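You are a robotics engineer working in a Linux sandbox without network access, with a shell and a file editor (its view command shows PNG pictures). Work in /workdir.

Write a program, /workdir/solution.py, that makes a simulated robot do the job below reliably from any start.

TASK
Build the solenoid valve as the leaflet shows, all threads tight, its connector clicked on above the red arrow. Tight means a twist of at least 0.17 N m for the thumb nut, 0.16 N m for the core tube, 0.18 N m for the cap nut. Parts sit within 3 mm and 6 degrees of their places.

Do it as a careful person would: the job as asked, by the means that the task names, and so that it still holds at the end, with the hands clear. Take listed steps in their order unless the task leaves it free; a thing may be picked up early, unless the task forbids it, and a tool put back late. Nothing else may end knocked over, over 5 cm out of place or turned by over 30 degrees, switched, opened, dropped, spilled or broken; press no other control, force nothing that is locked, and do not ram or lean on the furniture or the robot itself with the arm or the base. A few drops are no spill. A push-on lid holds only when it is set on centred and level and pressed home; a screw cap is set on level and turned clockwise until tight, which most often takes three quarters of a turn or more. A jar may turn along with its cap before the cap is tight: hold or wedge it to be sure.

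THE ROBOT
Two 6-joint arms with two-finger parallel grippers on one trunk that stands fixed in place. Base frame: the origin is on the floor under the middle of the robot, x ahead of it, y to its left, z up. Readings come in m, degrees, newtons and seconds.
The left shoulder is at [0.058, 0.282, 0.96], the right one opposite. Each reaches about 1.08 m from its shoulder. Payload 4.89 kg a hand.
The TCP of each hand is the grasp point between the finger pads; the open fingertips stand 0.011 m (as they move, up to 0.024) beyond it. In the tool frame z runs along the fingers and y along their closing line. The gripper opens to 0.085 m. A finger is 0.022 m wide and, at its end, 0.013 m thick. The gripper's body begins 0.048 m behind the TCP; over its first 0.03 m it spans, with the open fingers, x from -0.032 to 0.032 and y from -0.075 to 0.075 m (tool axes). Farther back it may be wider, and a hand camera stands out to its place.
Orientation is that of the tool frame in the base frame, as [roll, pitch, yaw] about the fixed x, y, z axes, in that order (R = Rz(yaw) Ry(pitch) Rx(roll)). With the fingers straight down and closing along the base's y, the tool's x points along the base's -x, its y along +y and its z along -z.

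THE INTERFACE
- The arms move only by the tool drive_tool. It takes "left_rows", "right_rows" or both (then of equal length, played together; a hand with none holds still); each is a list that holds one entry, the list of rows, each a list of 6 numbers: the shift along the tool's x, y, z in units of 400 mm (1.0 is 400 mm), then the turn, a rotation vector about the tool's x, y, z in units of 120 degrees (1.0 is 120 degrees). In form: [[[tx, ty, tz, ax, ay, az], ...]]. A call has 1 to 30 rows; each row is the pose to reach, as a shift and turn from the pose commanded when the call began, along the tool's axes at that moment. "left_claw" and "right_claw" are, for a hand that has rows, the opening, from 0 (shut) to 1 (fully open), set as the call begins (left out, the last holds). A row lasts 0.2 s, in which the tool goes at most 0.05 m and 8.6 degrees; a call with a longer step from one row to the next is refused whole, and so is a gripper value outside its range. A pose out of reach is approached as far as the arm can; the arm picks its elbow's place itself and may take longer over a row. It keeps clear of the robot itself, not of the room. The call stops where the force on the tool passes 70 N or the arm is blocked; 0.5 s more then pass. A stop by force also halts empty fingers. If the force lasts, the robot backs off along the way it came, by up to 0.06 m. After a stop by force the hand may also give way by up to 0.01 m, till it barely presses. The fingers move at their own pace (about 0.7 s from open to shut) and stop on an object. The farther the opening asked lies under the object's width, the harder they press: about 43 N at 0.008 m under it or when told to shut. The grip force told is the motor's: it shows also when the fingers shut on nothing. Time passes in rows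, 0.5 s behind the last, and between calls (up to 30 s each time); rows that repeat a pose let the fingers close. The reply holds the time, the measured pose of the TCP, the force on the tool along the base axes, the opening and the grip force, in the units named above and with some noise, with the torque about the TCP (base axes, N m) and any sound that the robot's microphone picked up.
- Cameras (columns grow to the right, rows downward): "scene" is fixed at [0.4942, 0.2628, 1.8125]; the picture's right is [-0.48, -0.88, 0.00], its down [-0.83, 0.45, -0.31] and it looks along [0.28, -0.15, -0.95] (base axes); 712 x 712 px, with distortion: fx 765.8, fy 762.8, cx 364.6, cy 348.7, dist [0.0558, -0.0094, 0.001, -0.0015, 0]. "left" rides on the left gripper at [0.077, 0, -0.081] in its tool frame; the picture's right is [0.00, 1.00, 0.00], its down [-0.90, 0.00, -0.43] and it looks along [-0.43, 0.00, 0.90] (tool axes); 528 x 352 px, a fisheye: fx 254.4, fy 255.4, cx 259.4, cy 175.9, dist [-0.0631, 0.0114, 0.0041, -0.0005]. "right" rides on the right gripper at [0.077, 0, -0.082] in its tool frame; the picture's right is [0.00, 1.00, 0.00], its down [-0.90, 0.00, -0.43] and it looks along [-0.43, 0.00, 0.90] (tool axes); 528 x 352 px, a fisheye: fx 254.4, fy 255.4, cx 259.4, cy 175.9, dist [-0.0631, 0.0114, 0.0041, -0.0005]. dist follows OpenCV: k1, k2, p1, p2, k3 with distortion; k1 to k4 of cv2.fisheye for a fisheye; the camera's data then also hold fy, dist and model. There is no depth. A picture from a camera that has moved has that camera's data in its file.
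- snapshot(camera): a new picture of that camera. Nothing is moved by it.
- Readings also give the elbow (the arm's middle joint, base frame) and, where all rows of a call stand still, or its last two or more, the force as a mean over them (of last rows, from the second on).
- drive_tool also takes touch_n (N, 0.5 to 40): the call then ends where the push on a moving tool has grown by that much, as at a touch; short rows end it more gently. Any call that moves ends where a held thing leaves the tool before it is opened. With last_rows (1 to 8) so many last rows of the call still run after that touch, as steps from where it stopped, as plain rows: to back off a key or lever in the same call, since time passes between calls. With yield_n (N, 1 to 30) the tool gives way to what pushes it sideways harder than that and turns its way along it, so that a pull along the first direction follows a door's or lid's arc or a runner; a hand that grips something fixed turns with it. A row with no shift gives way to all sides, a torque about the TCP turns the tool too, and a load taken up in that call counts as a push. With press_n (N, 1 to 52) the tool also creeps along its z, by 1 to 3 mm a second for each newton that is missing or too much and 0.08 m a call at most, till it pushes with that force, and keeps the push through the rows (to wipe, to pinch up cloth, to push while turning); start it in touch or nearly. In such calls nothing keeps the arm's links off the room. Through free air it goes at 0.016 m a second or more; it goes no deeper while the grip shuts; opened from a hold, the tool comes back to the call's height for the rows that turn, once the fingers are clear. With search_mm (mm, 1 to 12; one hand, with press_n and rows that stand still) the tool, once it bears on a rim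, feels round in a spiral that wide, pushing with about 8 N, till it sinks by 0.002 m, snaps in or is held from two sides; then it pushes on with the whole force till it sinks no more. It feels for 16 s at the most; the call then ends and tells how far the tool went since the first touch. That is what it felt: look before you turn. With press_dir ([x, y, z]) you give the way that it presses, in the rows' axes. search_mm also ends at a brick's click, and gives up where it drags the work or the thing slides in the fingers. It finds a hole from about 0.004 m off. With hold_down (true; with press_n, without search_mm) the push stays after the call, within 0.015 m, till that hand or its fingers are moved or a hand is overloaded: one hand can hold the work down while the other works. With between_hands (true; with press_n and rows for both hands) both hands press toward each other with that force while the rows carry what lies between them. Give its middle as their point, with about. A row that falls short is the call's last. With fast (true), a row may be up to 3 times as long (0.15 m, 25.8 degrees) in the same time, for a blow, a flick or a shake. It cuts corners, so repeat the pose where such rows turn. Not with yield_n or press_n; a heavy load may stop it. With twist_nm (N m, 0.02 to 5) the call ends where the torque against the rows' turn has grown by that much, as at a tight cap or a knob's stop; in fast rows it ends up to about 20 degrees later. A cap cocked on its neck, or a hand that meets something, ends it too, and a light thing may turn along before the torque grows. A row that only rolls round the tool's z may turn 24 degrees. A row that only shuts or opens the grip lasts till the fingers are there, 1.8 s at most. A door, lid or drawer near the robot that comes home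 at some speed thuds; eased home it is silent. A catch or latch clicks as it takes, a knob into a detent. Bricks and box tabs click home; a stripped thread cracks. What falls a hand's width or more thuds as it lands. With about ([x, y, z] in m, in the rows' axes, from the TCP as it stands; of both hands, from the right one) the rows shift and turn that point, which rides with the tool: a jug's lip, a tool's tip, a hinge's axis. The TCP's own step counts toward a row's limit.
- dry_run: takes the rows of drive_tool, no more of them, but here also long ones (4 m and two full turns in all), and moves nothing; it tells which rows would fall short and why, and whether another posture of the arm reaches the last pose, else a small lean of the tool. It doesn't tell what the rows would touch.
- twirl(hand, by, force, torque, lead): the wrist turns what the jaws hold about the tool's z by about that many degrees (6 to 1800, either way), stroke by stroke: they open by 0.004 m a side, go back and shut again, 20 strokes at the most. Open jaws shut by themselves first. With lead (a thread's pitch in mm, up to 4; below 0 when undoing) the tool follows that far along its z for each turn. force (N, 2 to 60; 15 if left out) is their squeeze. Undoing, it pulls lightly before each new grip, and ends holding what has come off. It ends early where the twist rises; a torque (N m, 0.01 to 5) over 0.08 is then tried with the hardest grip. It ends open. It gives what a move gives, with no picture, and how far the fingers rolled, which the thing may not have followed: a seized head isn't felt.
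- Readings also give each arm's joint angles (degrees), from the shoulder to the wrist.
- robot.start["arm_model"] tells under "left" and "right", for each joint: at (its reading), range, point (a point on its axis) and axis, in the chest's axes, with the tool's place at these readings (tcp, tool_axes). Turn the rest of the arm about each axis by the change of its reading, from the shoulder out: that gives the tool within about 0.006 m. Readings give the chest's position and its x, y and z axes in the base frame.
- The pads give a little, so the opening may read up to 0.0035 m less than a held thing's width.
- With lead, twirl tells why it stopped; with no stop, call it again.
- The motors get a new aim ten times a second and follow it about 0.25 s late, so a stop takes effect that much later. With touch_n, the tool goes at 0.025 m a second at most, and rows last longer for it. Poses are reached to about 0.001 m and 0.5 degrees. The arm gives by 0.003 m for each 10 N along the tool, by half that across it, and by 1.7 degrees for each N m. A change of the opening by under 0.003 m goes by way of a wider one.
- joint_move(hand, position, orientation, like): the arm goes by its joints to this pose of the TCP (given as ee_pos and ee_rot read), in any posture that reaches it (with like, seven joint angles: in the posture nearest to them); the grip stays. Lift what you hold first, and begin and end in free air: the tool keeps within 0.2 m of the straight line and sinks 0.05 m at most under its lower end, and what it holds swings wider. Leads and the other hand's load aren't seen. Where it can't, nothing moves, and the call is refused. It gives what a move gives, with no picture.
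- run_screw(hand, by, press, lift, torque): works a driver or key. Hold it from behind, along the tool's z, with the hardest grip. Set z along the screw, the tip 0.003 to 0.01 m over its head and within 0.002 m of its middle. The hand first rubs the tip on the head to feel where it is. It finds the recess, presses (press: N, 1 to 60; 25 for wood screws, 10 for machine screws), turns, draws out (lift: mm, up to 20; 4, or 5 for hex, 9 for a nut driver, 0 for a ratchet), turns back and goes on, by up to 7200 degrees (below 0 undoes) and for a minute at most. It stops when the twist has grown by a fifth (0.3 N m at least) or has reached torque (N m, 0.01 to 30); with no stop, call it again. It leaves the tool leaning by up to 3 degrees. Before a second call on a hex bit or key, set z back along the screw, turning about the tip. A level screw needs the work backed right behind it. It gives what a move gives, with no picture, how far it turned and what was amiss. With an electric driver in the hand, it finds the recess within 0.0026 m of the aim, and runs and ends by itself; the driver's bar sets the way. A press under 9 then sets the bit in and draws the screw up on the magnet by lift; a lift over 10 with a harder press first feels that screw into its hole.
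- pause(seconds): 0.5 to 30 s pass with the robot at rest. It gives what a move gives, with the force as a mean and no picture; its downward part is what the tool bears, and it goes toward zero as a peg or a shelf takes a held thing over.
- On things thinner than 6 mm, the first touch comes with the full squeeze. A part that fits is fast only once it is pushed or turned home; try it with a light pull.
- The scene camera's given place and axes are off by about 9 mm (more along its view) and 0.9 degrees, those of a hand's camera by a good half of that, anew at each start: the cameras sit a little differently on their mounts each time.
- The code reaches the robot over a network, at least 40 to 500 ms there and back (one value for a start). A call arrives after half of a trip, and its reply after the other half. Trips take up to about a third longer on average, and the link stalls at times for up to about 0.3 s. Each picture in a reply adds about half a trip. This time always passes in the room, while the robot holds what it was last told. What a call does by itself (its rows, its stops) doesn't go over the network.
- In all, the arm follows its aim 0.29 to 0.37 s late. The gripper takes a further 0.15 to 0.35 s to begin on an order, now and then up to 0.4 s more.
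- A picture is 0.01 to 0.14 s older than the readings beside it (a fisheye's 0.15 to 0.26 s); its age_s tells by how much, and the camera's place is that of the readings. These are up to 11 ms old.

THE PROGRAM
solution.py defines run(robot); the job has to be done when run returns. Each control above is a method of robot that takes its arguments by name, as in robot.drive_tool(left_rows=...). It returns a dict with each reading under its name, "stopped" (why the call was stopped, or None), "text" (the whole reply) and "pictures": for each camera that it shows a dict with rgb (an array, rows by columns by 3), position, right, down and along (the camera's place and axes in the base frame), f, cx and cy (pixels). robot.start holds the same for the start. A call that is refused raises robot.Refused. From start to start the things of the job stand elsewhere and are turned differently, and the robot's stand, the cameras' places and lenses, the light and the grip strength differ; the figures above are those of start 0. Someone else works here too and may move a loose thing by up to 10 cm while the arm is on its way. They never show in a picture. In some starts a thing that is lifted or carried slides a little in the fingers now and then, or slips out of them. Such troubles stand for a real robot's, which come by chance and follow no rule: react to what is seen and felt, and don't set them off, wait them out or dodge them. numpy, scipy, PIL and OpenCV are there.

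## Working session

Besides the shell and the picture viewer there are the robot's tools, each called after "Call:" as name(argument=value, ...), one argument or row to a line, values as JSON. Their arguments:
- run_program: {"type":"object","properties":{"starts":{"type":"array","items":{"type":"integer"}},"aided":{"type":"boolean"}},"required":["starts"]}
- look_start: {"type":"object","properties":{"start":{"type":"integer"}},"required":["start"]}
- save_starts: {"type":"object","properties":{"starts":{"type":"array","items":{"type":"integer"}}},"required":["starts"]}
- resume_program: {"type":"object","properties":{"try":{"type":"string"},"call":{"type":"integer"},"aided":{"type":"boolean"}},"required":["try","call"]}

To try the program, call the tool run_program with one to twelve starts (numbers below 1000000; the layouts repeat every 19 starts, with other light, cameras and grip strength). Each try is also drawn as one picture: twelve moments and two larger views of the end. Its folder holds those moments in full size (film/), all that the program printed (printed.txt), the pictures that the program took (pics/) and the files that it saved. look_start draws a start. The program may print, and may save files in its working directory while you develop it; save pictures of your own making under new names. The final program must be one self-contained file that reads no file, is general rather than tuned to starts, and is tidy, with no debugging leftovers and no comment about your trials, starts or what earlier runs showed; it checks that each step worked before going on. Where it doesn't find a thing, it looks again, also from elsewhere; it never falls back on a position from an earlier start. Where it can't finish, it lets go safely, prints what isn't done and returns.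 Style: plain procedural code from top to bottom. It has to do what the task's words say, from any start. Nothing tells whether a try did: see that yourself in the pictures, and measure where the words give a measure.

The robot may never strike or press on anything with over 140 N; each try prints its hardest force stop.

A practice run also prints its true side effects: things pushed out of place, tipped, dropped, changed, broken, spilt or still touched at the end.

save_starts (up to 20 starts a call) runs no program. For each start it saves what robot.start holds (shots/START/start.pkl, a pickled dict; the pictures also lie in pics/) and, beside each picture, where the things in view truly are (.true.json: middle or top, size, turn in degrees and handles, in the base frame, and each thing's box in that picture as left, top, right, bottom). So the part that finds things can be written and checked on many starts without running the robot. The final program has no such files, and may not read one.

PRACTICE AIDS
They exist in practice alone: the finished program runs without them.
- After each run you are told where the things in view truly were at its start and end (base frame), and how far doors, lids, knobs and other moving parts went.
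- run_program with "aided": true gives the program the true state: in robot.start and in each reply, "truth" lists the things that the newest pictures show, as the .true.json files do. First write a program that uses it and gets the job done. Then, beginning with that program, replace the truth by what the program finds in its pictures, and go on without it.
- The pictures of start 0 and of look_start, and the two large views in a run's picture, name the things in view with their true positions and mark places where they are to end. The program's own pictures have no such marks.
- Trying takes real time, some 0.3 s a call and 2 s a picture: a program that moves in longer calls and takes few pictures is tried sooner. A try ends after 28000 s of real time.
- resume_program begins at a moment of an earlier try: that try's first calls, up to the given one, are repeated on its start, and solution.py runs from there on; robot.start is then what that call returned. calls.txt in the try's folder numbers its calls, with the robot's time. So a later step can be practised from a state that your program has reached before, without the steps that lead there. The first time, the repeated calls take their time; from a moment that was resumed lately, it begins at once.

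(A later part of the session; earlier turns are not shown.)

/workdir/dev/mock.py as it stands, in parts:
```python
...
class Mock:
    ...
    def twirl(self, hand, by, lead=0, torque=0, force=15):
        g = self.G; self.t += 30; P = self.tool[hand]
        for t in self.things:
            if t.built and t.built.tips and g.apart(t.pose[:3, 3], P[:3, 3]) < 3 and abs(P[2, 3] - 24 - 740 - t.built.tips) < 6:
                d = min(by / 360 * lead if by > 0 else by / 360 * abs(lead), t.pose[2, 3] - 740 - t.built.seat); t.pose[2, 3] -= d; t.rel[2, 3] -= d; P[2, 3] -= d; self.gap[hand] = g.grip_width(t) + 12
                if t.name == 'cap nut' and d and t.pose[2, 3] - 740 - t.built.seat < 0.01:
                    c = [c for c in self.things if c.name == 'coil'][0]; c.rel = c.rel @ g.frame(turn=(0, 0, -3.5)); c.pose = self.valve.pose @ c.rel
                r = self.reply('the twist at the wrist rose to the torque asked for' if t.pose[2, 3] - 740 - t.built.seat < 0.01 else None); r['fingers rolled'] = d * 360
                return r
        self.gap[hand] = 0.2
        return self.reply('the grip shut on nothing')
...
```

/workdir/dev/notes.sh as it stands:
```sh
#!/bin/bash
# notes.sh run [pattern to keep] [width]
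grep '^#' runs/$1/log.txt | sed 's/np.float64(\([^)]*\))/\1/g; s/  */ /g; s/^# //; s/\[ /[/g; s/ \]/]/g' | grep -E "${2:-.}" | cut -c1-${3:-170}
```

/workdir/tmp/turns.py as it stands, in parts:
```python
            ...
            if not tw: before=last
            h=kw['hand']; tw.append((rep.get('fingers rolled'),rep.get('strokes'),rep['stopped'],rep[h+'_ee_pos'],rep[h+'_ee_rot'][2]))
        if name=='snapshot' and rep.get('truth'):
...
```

Call:
run_program(
  starts=[102,89,98,117,118,83,113,104,111],
  aided=true,
)

```text
start 102: the program ran to its end; ended at 974 s after 322 calls; force stops 0; side effects: none; picture: runs/025_start102/film.png
truly, at the start (base frame, m): valve body middle [0.761, -0.136, 0.77], turned -59.0 degrees; strainer middle [0.782, 0.157, 0.748], turned -128.0 degrees; diaphragm middle [0.788, 0.315, 0.748], turned -45.0 degrees; large spring middle [0.946, 0.096, 0.748], turned 151.0 degrees; valve bonnet middle [0.77, 0.432, 0.755], turned -144.0 degrees; plunger middle [0.625, -0.306, 0.759], turned -77.0 degrees; small spring middle [0.75, -0.301, 0.747], turned -72.0 degrees; valve coil middle [0.698, 0.078, 0.761], turned -6.0 degrees; coil ring middle [0.893, -0.253, 0.744], turned 44.0 degrees; thumb nut middle [0.81, 0.04, 0.751], turned -134.0 degrees; thumb nut middle [0.676, 0.328, 0.751], turned 50.0 degrees; core tube middle [0.627, -0.105, 0.777], turned -49.0 degrees; cap nut middle [0.712, -0.357, 0.747], turned -139.0 degrees; connector middle [0.899, -0.161, 0.755], turned 56.0 degrees
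truly, at the end (base frame, m): valve body middle [0.76, -0.136, 0.77], turned -59.0 degrees; strainer middle [0.782, 0.157, 0.748], turned -128.0 degrees; diaphragm middle [0.788, 0.315, 0.748], turned -45.0 degrees; large spring middle [0.946, 0.096, 0.748], turned 151.0 degrees; valve bonnet middle [0.76, -0.137, 0.795], turned -59.0 degrees; plunger middle [0.625, -0.306, 0.759], turned -77.0 degrees; small spring middle [0.75, -0.301, 0.747], turned -72.0 degrees; valve coil middle [0.698, 0.078, 0.761], turned -6.0 degrees; coil ring middle [0.893, -0.253, 0.744], turned 44.0 degrees; thumb nut middle [0.81, 0.04, 0.751], turned -134.0 degrees; thumb nut middle [0.785, -0.178, 0.799], turned 34.0 degrees; core tube middle [0.627, -0.105, 0.777], turned -50.0 degrees; cap nut middle [0.712, -0.357, 0.747], turned -139.0 degrees; connector middle [0.899, -0.161, 0.755], turned 56.0 degrees; leaflet middle [1.096, -0.039, 0.873], turned -84.0 degrees

start 89: the program ran to its end; ended at 815 s after 273 calls; force stops 0; side effects: none; picture: runs/025_start89/film.png
truly, at the start (base frame, m): valve body middle [0.883, -0.017, 0.77], turned 179.0 degrees; strainer middle [0.894, 0.244, 0.748], turned 36.0 degrees; diaphragm middle [0.698, 0.239, 0.748], turned 140.0 degrees; large spring middle [0.836, 0.151, 0.748], turned 49.0 degrees; valve bonnet middle [0.879, 0.403, 0.755], turned 42.0 degrees; plunger middle [0.798, -0.124, 0.759], turned -122.0 degrees; small spring middle [0.743, -0.049, 0.747], turned -150.0 degrees; valve coil middle [0.862, -0.274, 0.761], turned -55.0 degrees; coil ring middle [0.687, -0.043, 0.744], turned 145.0 degrees; thumb nut middle [0.843, 0.076, 0.751], turned -35.0 degrees; thumb nut middle [0.703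, 0.047, 0.751], turned -40.0 degrees; core tube middle [0.865, -0.11, 0.777], turned -137.0 degrees; cap nut middle [0.704, -0.194, 0.747], turned 135.0 degrees; connector middle [0.897, -0.192, 0.755], turned 60.0 degrees
truly, at the end (base frame, m): valve body middle [0.869, -0.019, 0.77], turned 179.0 degrees; strainer middle [0.894, 0.244, 0.748], turned 36.0 degrees; diaphragm middle [0.698, 0.239, 0.748], turned 140.0 degrees; large spring middle [0.836, 0.151, 0.748], turned 49.0 degrees; valve bonnet middle [0.869, -0.018, 0.795], turned -1.0 degrees; plunger middle [0.798, -0.124, 0.759], turned -122.0 degrees; small spring middle [0.743, -0.049, 0.747], turned -150.0 degrees; valve coil middle [0.862, -0.274, 0.761], turned -55.0 degrees; coil ring middle [0.687, -0.043, 0.744], turned 145.0 degrees; thumb nut middle [0.843, 0.076, 0.751], turned -35.0 degrees; thumb nut middle [0.821, -0.018, 0.799], turned -73.0 degrees; core tube middle [0.865, -0.11, 0.777], turned -137.0 degrees; cap nut middle [0.704, -0.194, 0.747], turned 135.0 degrees; connector middle [0.897, -0.192, 0.755], turned 60.0 degrees; leaflet middle [1.116, 0.01, 0.873], turned -91.0 degrees

start 98: the program ran to its end; ended at 815 s after 242 calls; force stops 0; side effects: none; picture: runs/025_start98/film.png
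truly, at the start (base frame, m): valve body middle [0.8, 0.173, 0.77], turned 91.0 degrees; strainer middle [0.719, 0.278, 0.748], turned -83.0 degrees; diaphragm middle [0.946, 0.248, 0.748], turned 175.0 degrees; large spring middle [0.85, 0.297, 0.748], turned 121.0 degrees; valve bonnet middle [0.919, 0.428, 0.755], turned 40.0 degrees; plunger middle [0.904, -0.055, 0.759], turned -23.0 degrees; small spring middle [0.826, -0.161, 0.747], turned -117.0 degrees; valve coil middle [0.901, -0.204, 0.761], turned -154.0 degrees; coil ring middle [0.75, -0.313, 0.744], turned -136.0 degrees; thumb nut middle [0.708, 0.122, 0.751], turned 145.0 degrees; thumb nut middle [0.692, 0.322, 0.751], turned 167.0 degrees; core tube middle [0.793, -0.048, 0.777], turned -95.0 degrees; cap nut middle [1.037, -0.392, 0.747], turned 56.0 degrees; connector middle [0.804, -0.218, 0.755], turned 163.0 degrees
truly, at the end (base frame, m): valve body middle [0.802, 0.173, 0.77], turned 90.0 degrees; strainer middle [0.719, 0.278, 0.748], turned -83.0 degrees; diaphragm middle [0.946, 0.248, 0.748], turned 175.0 degrees; large spring middle [0.85, 0.297, 0.748], turned 121.0 degrees; valve bonnet middle [0.802, 0.172, 0.795], turned 90.0 degrees; small spring middle [0.826, -0.161, 0.747], turned -117.0 degrees; valve coil middle [0.901, -0.204, 0.761], turned -154.0 degrees; coil ring middle [0.75, -0.313, 0.744], turned -136.0 degrees; thumb nut middle [0.801, 0.221, 0.799], turned 133.0 degrees; thumb nut middle [0.692, 0.322, 0.751], turned 167.0 degrees; cap nut middle [1.037, -0.392, 0.747], turned 56.0 degrees; connector middle [0.804, -0.218, 0.755], turned 163.0 degrees; leaflet middle [1.121, 0.085, 0.873], turned -86.0 degrees

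start 117: the program ran to its end; ended at 835 s after 298 calls; force stops 0; side effects: none; picture: runs/025_start117/film.png
truly, at the start (base frame, m): valve body middle [0.8, 0.173, 0.77], turned 91.0 degrees; strainer middle [0.719, 0.278, 0.748], turned -83.0 degrees; diaphragm middle [0.946, 0.248, 0.748], turned 175.0 degrees; large spring middle [0.85, 0.297, 0.748], turned 121.0 degrees; valve bonnet middle [0.919, 0.428, 0.755], turned 40.0 degrees; plunger middle [0.904, -0.055, 0.759], turned -23.0 degrees; small spring middle [0.826, -0.161, 0.747], turned -117.0 degrees; valve coil middle [0.901, -0.204, 0.761], turned -154.0 degrees; coil ring middle [0.75, -0.313, 0.744], turned -136.0 degrees; thumb nut middle [0.708, 0.122, 0.751], turned 145.0 degrees; thumb nut middle [0.692, 0.322, 0.751], turned 167.0 degrees; core tube middle [0.793, -0.048, 0.777], turned -95.0 degrees; cap nut middle [1.037, -0.392, 0.747], turned 56.0 degrees; connector middle [0.804, -0.218, 0.755], turned 163.0 degrees
truly, at the end (base frame, m): valve body middle [0.799, 0.173, 0.77], turned 91.0 degrees; strainer middle [0.719, 0.278, 0.748], turned -83.0 degrees; diaphragm middle [0.946, 0.248, 0.748], turned 175.0 degrees; large spring middle [0.85, 0.297, 0.748], turned 121.0 degrees; valve bonnet middle [0.8, 0.173, 0.795], turned 91.0 degrees; plunger middle [0.904, -0.055, 0.759], turned -23.0 degrees; small spring middle [0.826, -0.161, 0.747], turned -117.0 degrees; valve coil middle [0.901, -0.204, 0.761], turned -154.0 degrees; coil ring middle [0.75, -0.313, 0.744], turned -136.0 degrees; thumb nut middle [0.799, 0.221, 0.799], turned 109.0 degrees; thumb nut middle [0.692, 0.322, 0.751], turned 167.0 degrees; core tube middle [0.793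, -0.048, 0.777], turned -95.0 degrees; cap nut middle [1.037, -0.392, 0.747], turned 56.0 degrees; connector middle [0.804, -0.218, 0.755], turned 163.0 degrees; leaflet middle [1.121, 0.085, 0.873], turned -86.0 degrees

start 118: the program ran to its end; ended at 900 s after 289 calls; force stops 0; side effects: none; picture: runs/025_start118/film.png
truly, at the start (base frame, m): valve body middle [0.767, 0.079, 0.77], turned 85.0 degrees; strainer middle [0.697, 0.323, 0.748], turned 7.0 degrees; diaphragm middle [0.877, 0.171, 0.748], turned -161.0 degrees; large spring middle [0.754, 0.313, 0.748], turned 173.0 degrees; valve bonnet middle [0.89, 0.284, 0.755], turned 22.0 degrees; plunger middle [0.655, 0.113, 0.759], turned -97.0 degrees; small spring middle [0.732, -0.33, 0.747], turned -15.0 degrees; valve coil middle [0.812, -0.07, 0.761], turned 11.0 degrees; coil ring middle [0.788, -0.224, 0.744], turned -174.0 degrees; thumb nut middle [0.626, 0.041, 0.751], turned 29.0 degrees; thumb nut middle [0.651, 0.166, 0.751], turned 169.0 degrees; core tube middle [0.896, -0.334, 0.777], turned 173.0 degrees; cap nut middle [0.702, -0.086, 0.747], turned -82.0 degrees; connector middle [0.637, -0.32, 0.755], turned -104.0 degrees
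truly, at the end (base frame, m): valve body middle [0.767, 0.08, 0.77], turned 85.0 degrees; strainer middle [0.697, 0.323, 0.748], turned 7.0 degrees; diaphragm middle [0.877, 0.171, 0.748], turned -161.0 degrees; large spring middle [0.754, 0.313, 0.748], turned 173.0 degrees; valve bonnet middle [0.767, 0.079, 0.795], turned 84.0 degrees; plunger middle [0.655, 0.113, 0.759], turned -97.0 degrees; small spring middle [0.732, -0.33, 0.747], turned -15.0 degrees; valve coil middle [0.812, -0.07, 0.761], turned 11.0 degrees; coil ring middle [0.788, -0.224, 0.744], turned -174.0 degrees; thumb nut middle [0.772, 0.127, 0.799], turned 18.0 degrees; thumb nut middle [0.651, 0.166, 0.751], turned 169.0 degrees; core tube middle [0.896, -0.334, 0.777], turned 173.0 degrees; cap nut middle [0.702, -0.086, 0.747], turned -82.0 degrees; connector middle [0.637, -0.32, 0.755], turned -104.0 degrees; leaflet middle [1.071, -0.076, 0.873], turned -98.0 degrees

start 83: the program ran to its end; ended at 706 s after 239 calls; force stops 0; side effects: none; picture: runs/025_start83/film.png
truly, at the start (base frame, m): valve body middle [0.761, -0.136, 0.77], turned -59.0 degrees; strainer middle [0.782, 0.157, 0.748], turned -128.0 degrees; diaphragm middle [0.788, 0.315, 0.748], turned -45.0 degrees; large spring middle [0.946, 0.096, 0.748], turned 151.0 degrees; valve bonnet middle [0.77, 0.432, 0.755], turned -144.0 degrees; plunger middle [0.625, -0.306, 0.759], turned -77.0 degrees; small spring middle [0.75, -0.301, 0.747], turned -72.0 degrees; valve coil middle [0.698, 0.078, 0.761], turned -6.0 degrees; coil ring middle [0.893, -0.253, 0.744], turned 44.0 degrees; thumb nut middle [0.81, 0.04, 0.751], turned -134.0 degrees; thumb nut middle [0.676, 0.328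, 0.751], turned 50.0 degrees; core tube middle [0.627, -0.105, 0.777], turned -49.0 degrees; cap nut middle [0.712, -0.357, 0.747], turned -139.0 degrees; connector middle [0.899, -0.161, 0.755], turned 56.0 degrees
truly, at the end (base frame, m): valve body middle [0.761, -0.136, 0.77], turned -59.0 degrees; strainer middle [0.782, 0.157, 0.748], turned -128.0 degrees; diaphragm middle [0.788, 0.315, 0.748], turned -45.0 degrees; large spring middle [0.946, 0.096, 0.748], turned 151.0 degrees; valve bonnet middle [0.761, -0.136, 0.795], turned 121.0 degrees; plunger middle [0.625, -0.306, 0.759], turned -77.0 degrees; small spring middle [0.75, -0.301, 0.747], turned -72.0 degrees; valve coil middle [0.698, 0.078, 0.761], turned -6.0 degrees; coil ring middle [0.893, -0.253, 0.744], turned 44.0 degrees; thumb nut middle [0.81, 0.04, 0.751], turned -134.0 degrees; thumb nut middle [0.785, -0.178, 0.799], turned 36.0 degrees; core tube middle [0.627, -0.105, 0.777], turned -49.0 degrees; cap nut middle [0.712, -0.357, 0.747], turned -139.0 degrees; connector middle [0.899, -0.161, 0.755], turned 56.0 degrees; leaflet middle [1.096, -0.039, 0.873], turned -84.0 degrees

start 113: the program ran to its end; ended at 766 s after 231 calls; force stops 0; side effects: none; picture: runs/025_start113/film.png
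truly, at the start (base frame, m): valve body middle [0.811, 0.001, 0.77], turned -156.0 degrees; strainer middle [0.906, 0.266, 0.748], turned -42.0 degrees; diaphragm middle [0.625, -0.066, 0.748], turned -107.0 degrees; large spring middle [0.629, 0.175, 0.748], turned -44.0 degrees; valve bonnet middle [0.775, 0.164, 0.755], turned 27.0 degrees; plunger middle [0.694, -0.212, 0.759], turned 130.0 degrees; small spring middle [0.688, 0.021, 0.747], turned -130.0 degrees; valve coil middle [0.766, -0.158, 0.761], turned -136.0 degrees; coil ring middle [0.874, -0.193, 0.744], turned -103.0 degrees; thumb nut middle [0.778, 0.267, 0.751], turned 95.0 degrees; thumb nut middle [0.72, 0.311, 0.751], turned -8.0 degrees; core tube middle [1.026, -0.289, 0.777], turned -107.0 degrees; cap nut middle [0.844, -0.13, 0.747], turned -88.0 degrees; connector middle [0.768, -0.288, 0.755], turned -15.0 degrees
truly, at the end (base frame, m): valve body middle [0.811, 0.001, 0.77], turned -156.0 degrees; strainer middle [0.906, 0.266, 0.748], turned -42.0 degrees; diaphragm middle [0.625, -0.066, 0.748], turned -107.0 degrees; large spring middle [0.629, 0.175, 0.748], turned -44.0 degrees; valve bonnet middle [0.811, 0.001, 0.795], turned 23.0 degrees; plunger middle [0.694, -0.212, 0.759], turned 130.0 degrees; small spring middle [0.688, 0.021, 0.747], turned -130.0 degrees; valve coil middle [0.766, -0.158, 0.761], turned -136.0 degrees; coil ring middle [0.874, -0.193, 0.744], turned -103.0 degrees; thumb nut middle [0.778, 0.267, 0.751], turned 95.0 degrees; thumb nut middle [0.767, -0.018, 0.799], turned -21.0 degrees; core tube middle [1.026, -0.289, 0.777], turned -107.0 degrees; cap nut middle [0.844, -0.13, 0.747], turned -88.0 degrees; connector middle [0.768, -0.288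, 0.755], turned -15.0 degrees; leaflet middle [1.069, 0.04, 0.873], turned -84.0 degrees

start 104: the program ran to its end; ended at 709 s after 232 calls; force stops 0; side effects: none; picture: runs/025_start104/film.png
truly, at the start (base frame, m): valve body middle [0.712, -0.164, 0.77], turned 162.0 degrees; strainer middle [0.721, -0.028, 0.748], turned -118.0 degrees; diaphragm middle [0.835, 0.086, 0.748], turned -27.0 degrees; large spring middle [0.745, 0.225, 0.748], turned 36.0 degrees; valve bonnet middle [0.859, -0.094, 0.755], turned 87.0 degrees; plunger middle [0.724, -0.468, 0.759], turned -146.0 degrees; small spring middle [0.623, -0.274, 0.747], turned 63.0 degrees; valve coil middle [0.84, -0.407, 0.761], turned -164.0 degrees; coil ring middle [0.727, -0.409, 0.744], turned 153.0 degrees; thumb nut middle [0.804, 0.167, 0.751], turned 73.0 degrees; thumb nut middle [0.705, 0.316, 0.751], turned -124.0 degrees; core tube middle [0.661, -0.328, 0.777], turned -148.0 degrees; cap nut middle [0.873, -0.251, 0.747], turned -62.0 degrees; connector middle [0.761, -0.286, 0.755], turned 15.0 degrees
truly, at the end (base frame, m): valve body middle [0.712, -0.164, 0.77], turned 162.0 degrees; strainer middle [0.721, -0.028, 0.748], turned -118.0 degrees; diaphragm middle [0.835, 0.086, 0.748], turned -27.0 degrees; large spring middle [0.745, 0.225, 0.748], turned 36.0 degrees; valve bonnet middle [0.712, -0.165, 0.795], turned -18.0 degrees; plunger middle [0.724, -0.468, 0.759], turned -146.0 degrees; small spring middle [0.623, -0.274, 0.747], turned 63.0 degrees; valve coil middle [0.84, -0.407, 0.761], turned -164.0 degrees; coil ring middle [0.727, -0.409, 0.744], turned 153.0 degrees; thumb nut middle [0.804, 0.167, 0.751], turned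 73.0 degrees; thumb nut middle [0.666, -0.149, 0.799], turned -159.0 degrees; core tube middle [0.661, -0.328, 0.777], turned -148.0 degrees; cap nut middle [0.873, -0.251, 0.747], turned -62.0 degrees; connector middle [0.761, -0.286, 0.755], turned 15.0 degrees; leaflet middle [1.074, -0.104, 0.873], turned -79.0 degrees

start 111: the program ran to its end; ended at 1002 s after 280 calls; force stops 0; side effects: none; picture: runs/025_start111/film.png
truly, at the start (base frame, m): valve body middle [0.716, -0.051, 0.77], turned 38.0 degrees; strainer middle [0.92, -0.016, 0.748], turned 90.0 degrees; diaphragm middle [0.903, 0.148, 0.748], turned -88.0 degrees; large spring middle [0.82, 0.129, 0.748], turned -47.0 degrees; valve bonnet middle [0.745, 0.232, 0.755], turned 92.0 degrees; plunger middle [0.838, -0.319, 0.759], turned 170.0 degrees; valve coil middle [0.87, -0.583, 0.761], turned 93.0 degrees; coil ring middle [0.759, -0.531, 0.744], turned 94.0 degrees; thumb nut middle [0.678, 0.294, 0.751], turned 44.0 degrees; thumb nut middle [0.877, -0.102, 0.751], turned -36.0 degrees; core tube middle [0.851, -0.174, 0.777], turned 159.0 degrees; cap nut middle [0.782, -0.246, 0.747], turned 54.0 degrees; connector middle [0.913, -0.291, 0.755], turned -11.0 degrees
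truly, at the end (base frame, m): valve body middle [0.716, -0.051, 0.77], turned 38.0 degrees; strainer middle [0.92, -0.016, 0.748], turned 90.0 degrees; diaphragm middle [0.903, 0.148, 0.748], turned -88.0 degrees; large spring middle [0.82, 0.129, 0.748], turned -47.0 degrees; valve bonnet middle [0.715, -0.051, 0.795], turned 38.0 degrees; plunger middle [0.838, -0.319, 0.759], turned 170.0 degrees; small spring middle [0.733, -0.214, 0.747], turned 128.0 degrees; valve coil middle [0.87, -0.583, 0.761], turned 93.0 degrees; coil ring middle [0.759, -0.531, 0.744], turned 94.0 degrees; thumb nut middle [0.729, 0.085, 0.751], turned 28.0 degrees; thumb nut middle [0.754, -0.021, 0.799], turned -84.0 degrees; core tube middle [0.851, -0.174, 0.777], turned 159.0 degrees; cap nut middle [0.782, -0.246, 0.747], turned 54.0 degrees; connector middle [0.913, -0.291, 0.755], turned -11.0 degrees; leaflet middle [1.086, -0.064, 0.873], turned -78.0 degrees
ollow(hand, resampled(np.array([stance_of(hand), np.r_[stance[:2], tool(hand)[2, 3], stance[3:]]]), 5, 7))
    ~~~~~~^^^^^^^^^^^^^^^^^^^^^^^^^^^^^^^^^^^^^^^^^^^^^^^^^^^^^^^^^^^^^^^^^^^^^^^^^^^^^^^^^^^^^^^^^^^^^^^^^^^^^
  File "solution.py", line 435, in follow
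    stopped = drive(hand, [back @ tool_at(stance) for stance in stances[first:first + 28]])
  File "solution.py", line 426, in drive
    S.last = S.robot.drive_tool(**order, **stops)
             ~~~~~~~~~~~~~~~~~~^^^^^^^^^^^^^^^^^^
  File "solution.py", line 1696, in call
    if self.n > 3000 or S.last['t'] > BUDGET: raise SystemExit('budget')
                                              ^^^^^^^^^^^^^^^^^^^^^^^^^^
SystemExit: budget
```

```bash
cd /workdir; python3 tmp/turns.py 'runs/025_*' | cut -c1-40; for r in 102 89 98 117 118 83 113 104 111; do echo == $r; dev/notes.sh 025_start$r 'TQ|screwed|tighten' 330 | sed 's/^\[[^]]*\] //; s/^TQ //; s/the twist at the wrist rose to the torque asked for/ROSE/; s/fingers rolled/rolled/; s/stopped in row \([0-9]*\) ([a-z]* hand): the torque grew[^<]*/STOP\1 /; s/thumb nut //; s/ | strokes: /s/; s/ rolled: 180.0s[0-9]//; s/<th/</g' | tr '\n' ';'; echo; done
```

```text
025_start102 
025_start104 thu  23(6+9)
025_start111 thu  23(6+8)
025_start113 thu  22(6+9)
025_start117 thu  21(6+184)
025_start118 thu  22(6+267)
025_start83 thu  24(6+8)
025_start89 
025_start98 
== 102
screwed 7 360.0 ;tighten 0.26 went 29.8 24.4 21.7 [0.5 3.1 -0.9] None ;tighten 0.26 went 29.5 24.4 21.5 [2.9 1.1 -0.2] None ;tighten 0.21 went 0.4 24.4 21.2 [0.5 -0.1 -0.7] STOP3 ;normal <34> ;24 <34> T 0.11 F 21.5 ;24 <33> T 0.09 F 22.3 ;fast <32> T 0.05 F 22.3 ;fast <32> T 0.09 F 21.7 ;rim <31> T 0.04 F 0.1 ;rim <31> T 0.0 F 0.0 ;8 <30> T 0.13 F 21.5 ;curve -2 <30> g24.4 -2:-5,5 -4:-10,-3 -6:-15,-3 -8:-18,-9 <31> -10:-18,-12 -12:-12,-10 -14:-14,-8 -16:-12,-9 <33> -18:-14,-5 -20:-9,-4 -22:-14,-6 -24:-6,-4 <34> -26:-5,-5 -28:-7,-1 -30:-3,-2 -32:-3,0 <34> ;
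== 89
screwed 7 360.0 ;tighten 0.26 went 16.0 24.3 23.1 [-0.8 -0.8 0.2] STOP17 ;normal <-74> ;rim <-74> T 0.01 F 0.1 ;rim <-75> T 0.02 F 0.0 ;rim <-75> T 0.01 F 0.0 ;8 <-76> T 0.17 F 23.1 ;8 <-76> T 0.12 F 22.4 ;24 <-77> T 0.1 F 23.2 ;rock <-77> T 0.15 F 22.7 ;curve -2 <-77> g24.7 -2:-13,-8 -4:-10,-3 -6:-9,-4 -8:-7,-1 <-76> -10:-6,-5 -12:-6,0 -14:-3,-3 -16:2,1 <-76> -18:-3,3 -20:-9,-5 -22:-15,-6 -24:-18,-10 <-75> -26:-20,-7 -28:-21,-12 -30:-7,-6 -32:-11,-6 <-73> ;
== 98
screwed 7 360.0 ;tighten 0.26 went 21.6 24.5 23.8 [-0.9 -0.1 0.8] STOP23 ;normal <132> ;tips <131> T 0.02 F 0.0 ;tips <131> T 0.0 F 0.1 ;rim <130> T 0.0 F 0.0 ;rim <129> T 0.01 F 0.1 ;24 <129> T 0.03 F 23.5 ;24 <129> T 0.09 F 23.5 ;fast <128> T 0.05 F 23.3 ;8 <128> T 0.07 F 24.3 ;curve -2 <128> g24.6 -2:-7,-7 -4:-2,-4 -6:2,-1 -8:-3,4 <128> -10:-3,-2 -12:-16,-7 -14:-15,-7 -16:-17,-5 <129> -18:-17,-8 -20:-20,-9 -22:-10,-6 -24:-19,-7 <131> -26:-13,-6 -28:-10,-4 -30:-14,0 -32:-9,-4 <133> ;
== 117
screwed 7 184.0 ROSE ;normal <113> ;24 <110> T 0.28 F 22.3 ;24 <109> T 0.25 F 22.8 ;fast <107> T 0.23 F 23.1 ;fast <106> T 0.3 F 22.2 ;rim <106> T 0.02 F 0.2 ;rim <105> T 0.03 F 0.0 ;8 <105> T 0.13 F 22.9 ;curve -2 <105> g24.5 -2:-7,-5 -4:-10,-6 -6:-7,-6 -8:-10,-5 <106> -10:-7,-3 -12:-1,2 -14:-3,1 -16:3,3 <106> -18:-7,-3 -20:-15,-9 -22:-18,-13 -24:-25,-12 <107> -26:-19,-10 -28:-17,-5 -30:-15,-7 -32:-13,-7 <109> ;
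== 118
screwed 7 267.0 ROSE ;normal <16> ;24 <15> T 0.26 F 24.5 ;24 <15> T 0.3 F 24.8 ;fast <14> T 0.22 F 24.4 ;fast <13> T 0.2 F 25.0 ;rim <12> T -0.05 F 0.0 ;rim <11> T 0.0 F 0.0 ;8 <11> T 0.17 F 24.9 ;curve -2 <11> g24.8 -2:-12,-4 -4:-17,-6 -6:-14,-6 -8:-11,-7 <12> -10:-10,-5 -12:-9,1 -14:-5,-5 -16:-7,-1 <12> -18:-1,7 -20:-2,1 -22:-13,-7 -24:-14,-8 <13> -26:-16,-13 -28:-20,-11 -30:-22,-14 -32:-20,-9 <18> ;
== 83
screwed 7 8.0 ROSE ;normal <36> ;rim <35> T -0.01 F 0.1 ;rim <34> T 0.01 F 0.0 ;rim <34> T 0.01 F 0.0 ;8 <33> T 0.15 F 26.9 ;8 <33> T 0.16 F 26.9 ;24 <32> T 0.14 F 26.9 ;rock <31> T 0.18 F 26.8 ;curve -2 <31> g24.3 -2:-3,5 -4:-5,-3 -6:-16,-3 -8:-18,-9 <32> -10:-19,-10 -12:-16,-10 -14:-18,-11 -16:-18,-9 <34> -18:-14,-9 -20:-11,-9 -22:-10,-7 -24:-13,-6 <36> -26:-13,-9 -28:-13,-5 -30:-9,-3 -32:-10,-7 <36> ;
== 113
screwed 7 9.0 ROSE ;normal <-20> ;tips <-21> T 0.01 F 0.1 ;tips <-22> T 0.02 F 0.1 ;rim <-23> T -0.06 F 0.0 ;rim <-23> T 0.0 F 0.1 ;24 <-25> T 0.19 F 24.4 left hand out of reach, approached as far as the arm can: row 5 (row 5 ;24 <-26> T 0.22 F 24.9 left hand out of reach, approached as far as the arm can: row 5 (row 5 ;fast <-26> T 0.2 F 24.6 left hand out of reach, approached as far as the arm can: row 5 (row 5 ;8 <-27> T 0.24 F 25.0 left hand out of reach, approached as far as the arm can: row 14 (row ;curve -2 <-27> g24.8 -2:-13,-4 -4:-11,-6 -6:-8,-4 -8:-6,-5 <-26> -10:0,0 -12:-4,3 -14:-12,-12 -16:-11,-3 <-26> -18:-17,-13 -20:-23,-10 -22:-20,-14 -24:-21,-11 <-23> -26:-19,-11 -28:-16,-9 -30:-11,-9 -32:-15,-7 <-21> ;
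== 104
screwed 7 9.0 ROSE ;normal <-148> ;tips <-162> T 0.04 F 0.0 ;tips <-163> T 0.0 F 0.1 ;rim <-164> T 0.01 F 0.0 ;rim <-165> T -0.01 F 0.0 ;24 <-165> T 0.23 F 44.9 ;24 <-166> T 0.25 F 44.6 ;fast <-166> T 0.14 F 44.3 ;8 <-167> T 0.25 F 44.3 ;curve -2 <-167> g25.0 -2:-2,5 -4:-11,0 -6:-18,0 -8:-21,-11 <-166> -10:-20,-6 -12:-28,-15 -13:-34,-19 -16:-41,-23 <-163> -18:-24,-18 -20:-38,-14 -22:-29,-11 -24:-19,-17 <-160> -25:-25,-2 -28:-23,-11 -30:-4,-7 -32:-21,-9 <-159> ;
== 111
screwed 7 8.0 ROSE ;normal <-78> ;rim <-81> T 0.01 F 0.1 ;rim <-82> T -0.01 F 0.1 ;rim <-83> T 0.01 F 0.0 ;8 <-83> T 0.14 F 33.1 ;8 <-84> T 0.25 F 32.5 ;
```

```bash
cd /workdir; cp -r src tmp/src_025; cat dev/ed.py; grep -n "torque\|twirl\|twist" dev/mock.py; head -5 runs/025_start104/calls.txt; tail -3 runs/025_start104/calls.txt
```

```text
def sub(f, a, b, n=1):
    f = f if '/' in f else __import__('glob').glob('/workdir/src/%s*' % f)[0]
    s = open(f).read(); assert s.count(a) >= 1, (f, a)
    assert n == 0 or s.count(a) == 1, ('ambiguous', a)
    open(f, 'w').write(s.replace(a, b))
def fn(f, name, text):
    """Replaces a whole top-level function."""
    import re
    f = __import__('glob').glob('/workdir/src/%s*' % f)[0]
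    s = open(f).read(); m = re.search(r'^def %s\(.*?(?=^\S|\Z)' % name, s[s.index('def %s(' % name):].replace('def', 'def', 1), re.S | re.M) 
    i = s.index('\ndef %s(' % name) + 1
    m = re.search(r'\n\n\n(?=\S)', s[i:]); j = i + m.start() if m else len(s.rstrip('\n'))
    new = text.strip('\n')
    open(f, 'w').write(s[:i] + new + s[j:] if new else s[:i].rstrip('\n') + s[j:])
36:                      h + '_contact_force': [0, 0, 0], h + '_wrist_torque': [0, 0, 0], h + '_joint angles': [0] * 6 + [self.yaw[h] * (1 if h == 'left' else -1)]})
122:    def twirl(self, hand, by, lead=0, torque=0, force=15):
129:                r = self.reply('the twist at the wrist rose to the torque asked for' if t.pose[2, 3] - 740 - t.built.seat < 0.01 else None); r['fingers rolled'] = d * 360
1 3.7 s drive_tool
2 6.8 s drive_tool
3 7.0 s snapshot
4 10.8 s drive_tool
5 15.0 s drive_tool
230 704.2 s snapshot
231 706.9 s drive_tool
232 708.5 s drive_tool
```

```bash
cd /workdir; sed -n 28,135p dev/mock.py | cut -c1-210
```

```text
    def say(self, *a):
        key = ' '.join(map(str, a[:3]))
        if self.events.get(key, -99) < self.t - 20: print('   MOCK [%d]' % getattr(getattr(self.G.S, 'robot', None), 'n', 0), *a)
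        self.events[key] = self.t
    def reply(self, stopped=None, text=''):
        r = {'t': round(self.t, 1), 'stopped': stopped, 'text': text + ('\nstopped: ' + stopped if stopped else ''), 'pictures': {}}
        for h, P in self.tool.items():
            r.update({h + '_ee_pos': np.round(P[:3, 3] / 1000, 4).tolist(), h + '_ee_rot': np.round(Rotation.from_matrix(P[:3, :3]).as_euler('xyz', degrees=True), 1).tolist(), h + '_finger_gap': self.gap[h] / 1
                      h + '_contact_force': [0, 0, 0], h + '_wrist_torque': [0, 0, 0], h + '_joint angles': [0] * 6 + [self.yaw[h] * (1 if h == 'left' else -1)]})
        return r
    def settle(self, part):
        g = self.G; part.built = None
        rel = g.inv(self.valve.pose) @ part.pose
        for s in g.STEPS:
            if s.name == part.name and g.apart(rel[:3, 3], (s.x, s.y)) < 2.5 and rel[2, 3] < s.stop + 3 and g.tilt_of(rel) < 5:
                part.built = s; part.pose = self.valve.pose @ g.frame((s.x, s.y, s.stop if s.tips else s.seat), (0, 0, g.yaw_of(rel))); part.rel = g.inv(self.valve.pose) @ part.pose
                return
        mid = g.apply(part.pose, g.cloud(g.SHAPES[part.name], 3)); drop = mid[:, 2].min() - 740; mid = mid.mean(0)
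        if drop > 3: self.say('dropped', part.name, 'by %.0f' % drop)
        tilt = g.tilt_of(part.pose); rest = min(g.rest_poses(part.name), key=lambda p: abs(g.tilt_of(p) - tilt))
        if g.tilt_of(rest) < 5: part.pose = g.frame(np.r_[mid[:2], 740], (0, 0, g.yaw_of(part.pose))) @ g.frame(-np.r_[g.cloud(g.SHAPES[part.name], 3).mean(0)[:2], 0])
        else: part.pose = g.frame(np.r_[mid[:2], 740], (0, 0, math.degrees(math.atan2(part.pose[1, 2], part.pose[0, 2]) - math.atan2(rest[1, 2], rest[0, 2])))) @ rest
    def claw(self, h, want):
        g = self.G
        if want > self.gap[h]:
            if self.held[h]: part, self.held[h] = self.held[h][0], None; self.settle(part)
            self.gap[h] = want; return
        if self.held[h]: return
        best = None
        for t in self.things:
            P = g.apply(g.inv(self.tool[h]) @ t.pose, g.cloud(g.SHAPES[t.name], 1.0)); tip = g.tip_reach(max(want, 10))
            P = P[(abs(P[:, 0]) < 11) & (P[:, 2] < tip) & (P[:, 2] > tip - 37) & (abs(P[:, 1]) < self.gap[h] / 2)]
            if len(P) and np.ptp(P[:, 1]) > want and (best is None or np.ptp(P[:, 1]) > best[0]): best = (np.ptp(P[:, 1]), t, (P[:, 1].max() + P[:, 1].min()) / 2)
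        if best:
            w, t, y = best; rel = g.frame((0, -y, 0)) @ g.inv(self.tool[h]) @ t.pose; self.held[h] = (t, rel); self.gap[h] = w - 0.2; t.built = None; t.pose = self.tool[h] @ rel; self.carries += 1
        else: self.gap[h] = want
    def blocked(self, h, P):
        g = self.G
        if self.held[h]:
            part, rel = self.held[h]; pose = P @ rel; loc = g.inv(self.valve.pose) @ pose
            if g.apply(pose, g.cloud(g.SHAPES[part.name], 3))[:, 2].min() < 739: return True
            for s in g.STEPS:
                if s.name == part.name and g.apart(loc[:3, 3], (s.x, s.y)) < 4 and loc[2, 3] < s.stop - 0.8: return True
    def check(self, h):
        g = self.G; P = self.tool[h]
        pts = g.apply(P, g.cloud(g.hand_shape(self.gap[h] + 0.6), 4))
        if pts[:, 2].min() < 739.5: self.say('hand', h, 'in table')
        if ((pts[:, 0] > 1120 + (pts[:, 2] - 740) / 1.9) & (pts[:, 2] < 1005)).any(): self.say('hand', h, 'in leaflet')
        if self.held[h]: load = g.apply(self.held[h][0].pose, g.cloud(g.SHAPES[self.held[h][0].name], 3))
        for t in self.things:
            if self.held[h] and t is self.held[h][0]: continue
            if g.norm(t.pose[:3, 3] - P[:3, 3]) < 260:
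                if g.inside(g.SHAPES[t.name], g.apply(g.inv(t.pose), pts), 0.8).any(): self.say('hand', h, 'hits ' + t.name)
                if self.held[h] and not t.built and t is not self.valve and g.inside(g.SHAPES[t.name], g.apply(g.inv(t.pose), load), 0.5).any(): self.say('load', h, 'hits ' + t.name)
        other = self.tool[g.HANDS[h == 'left']]
        if g.apart(other[:3, 3], P[:3, 3]) < 200: self.say('hands', 'near', 'each other')
    def drive_tool(self, **kw):
        g = self.G; stopped = None; text = ''
        for h in g.HANDS:
            if h + '_rows' not in kw: continue
            rows = kw[h + '_rows'][0]; assert 1 <= len(rows) <= 30, len(rows)
            Ts = [np.eye(4)] + [g.frame(np.array(r[:3]) * 400, np.array(r[3:]) * 120) for r in rows]
            for a, b in zip(Ts, Ts[1:]):
                d = g.inv(a) @ b; rv = Rotation.from_matrix(d[:3, :3]).as_rotvec(degrees=True)
                if g.norm(d[:3, 3]) > 50 or g.norm(rv) > (24 if g.norm(rv[:2]) < 0.01 and g.norm(d[:3, 3]) < 0.01 else 8.6): raise self.Refused('step too long %s %s' % (d[:3, 3], rv))
            if h + '_claw' in kw: self.claw(h, kw[h + '_claw'] * 85)
            P0 = self.tool[h].copy(); self.t += 0.7 + 0.2 * len(rows)
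            if 'press_n' in kw:
                if self.held[h] and self.held[h][0].name == 'connector' and kw['press_n'] > 12:
                    text = 'heard: snap'; part, rel = self.held[h]; self.tool[h][2, 3] -= part.pose[2, 3] - 740 - 86.6; part.pose = self.tool[h] @ rel
                continue
            for a, b in zip(Ts, Ts[1:]):
                d = g.inv(a) @ b; n = max(1, math.ceil(g.norm(d[:3, 3]) / (0.5 if 'touch_n' in kw else 12)))
                for i in range(1, n + 1):
                    P = P0 @ a @ g.frame(d[:3, 3] * i / n, Rotation.from_matrix(d[:3, :3]).as_rotvec(degrees=True) * i / n)
                    if P[2, 3] < self.tool[h][2, 3] - 0.1 and self.blocked(h, P):
                        stopped = 'the force on the tool changed by as much as was asked'
                        if 'touch_n' not in kw: self.say('crash', h, '')
                        break
                    yaw = self.yaw[h] + g.wrap(math.degrees(math.atan2(-P[0, 1], P[1, 1])) - self.yaw[h])
                    lean = math.degrees(math.atan2(-P[2, 0], -P[2, 2]))
                    if hasattr(g.S, 'shoulder') and not g.reaches(h, np.r_[P[:3, 3], yaw, lean], -3): self.say('out of reach', h, '', P[:3, 3], yaw, lean)
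                    self.tool[h] = P; self.yaw[h] = yaw
                    if self.held[h]:
                        self.held[h][0].pose = P @ self.held[h][1]
                        for t in self.things:
                            if t.built: t.pose = self.valve.pose @ t.rel
                    if 'touch_n' not in kw or i == n: self.check(h)
                if stopped: break
                if self.hook and self.held[h]:
                    stopped = self.hook(self, h)
                    if stopped: break
            if len(rows) > 1 and not stopped and g.norm(Ts[-1][:2, 3]) > 0.01: self.tool[h][:2, 3] += self.rng.normal(0, 0.2, 2)
        return self.reply(stopped, text)
    def twirl(self, hand, by, lead=0, torque=0, force=15):
        g = self.G; self.t += 30; P = self.tool[hand]
        for t in self.things:
            if t.built and t.built.tips and g.apart(t.pose[:3, 3], P[:3, 3]) < 3 and abs(P[2, 3] - 24 - 740 - t.built.tips) < 6:
                d = min(by / 360 * lead if by > 0 else by / 360 * abs(lead), t.pose[2, 3] - 740 - t.built.seat); t.pose[2, 3] -= d; t.rel[2, 3] -= d; P[2, 3] -= d; self.gap[hand] = g.grip_width(t) + 12
                if t.name == 'cap nut' and d and t.pose[2, 3] - 740 - t.built.seat < 0.01:
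                    c = [c for c in self.things if c.name == 'coil'][0]; c.rel = c.rel @ g.frame(turn=(0, 0, -3.5)); c.pose = self.valve.pose @ c.rel
                r = self.reply('the twist at the wrist rose to the torque asked for' if t.pose[2, 3] - 740 - t.built.seat < 0.01 else None); r['fingers rolled'] = d * 360
                return r
        self.gap[hand] = 0.2
        return self.reply('the grip shut on nothing')
    def pause(self, seconds): self.t += seconds; return self.reply()
    def snapshot(self, camera):
        g = self.G; h = camera; self.t += 0.3; given = self.tool[h] @ NOM; eye = given @ self.mount[h]; E = g.inv(eye); K = 2
```

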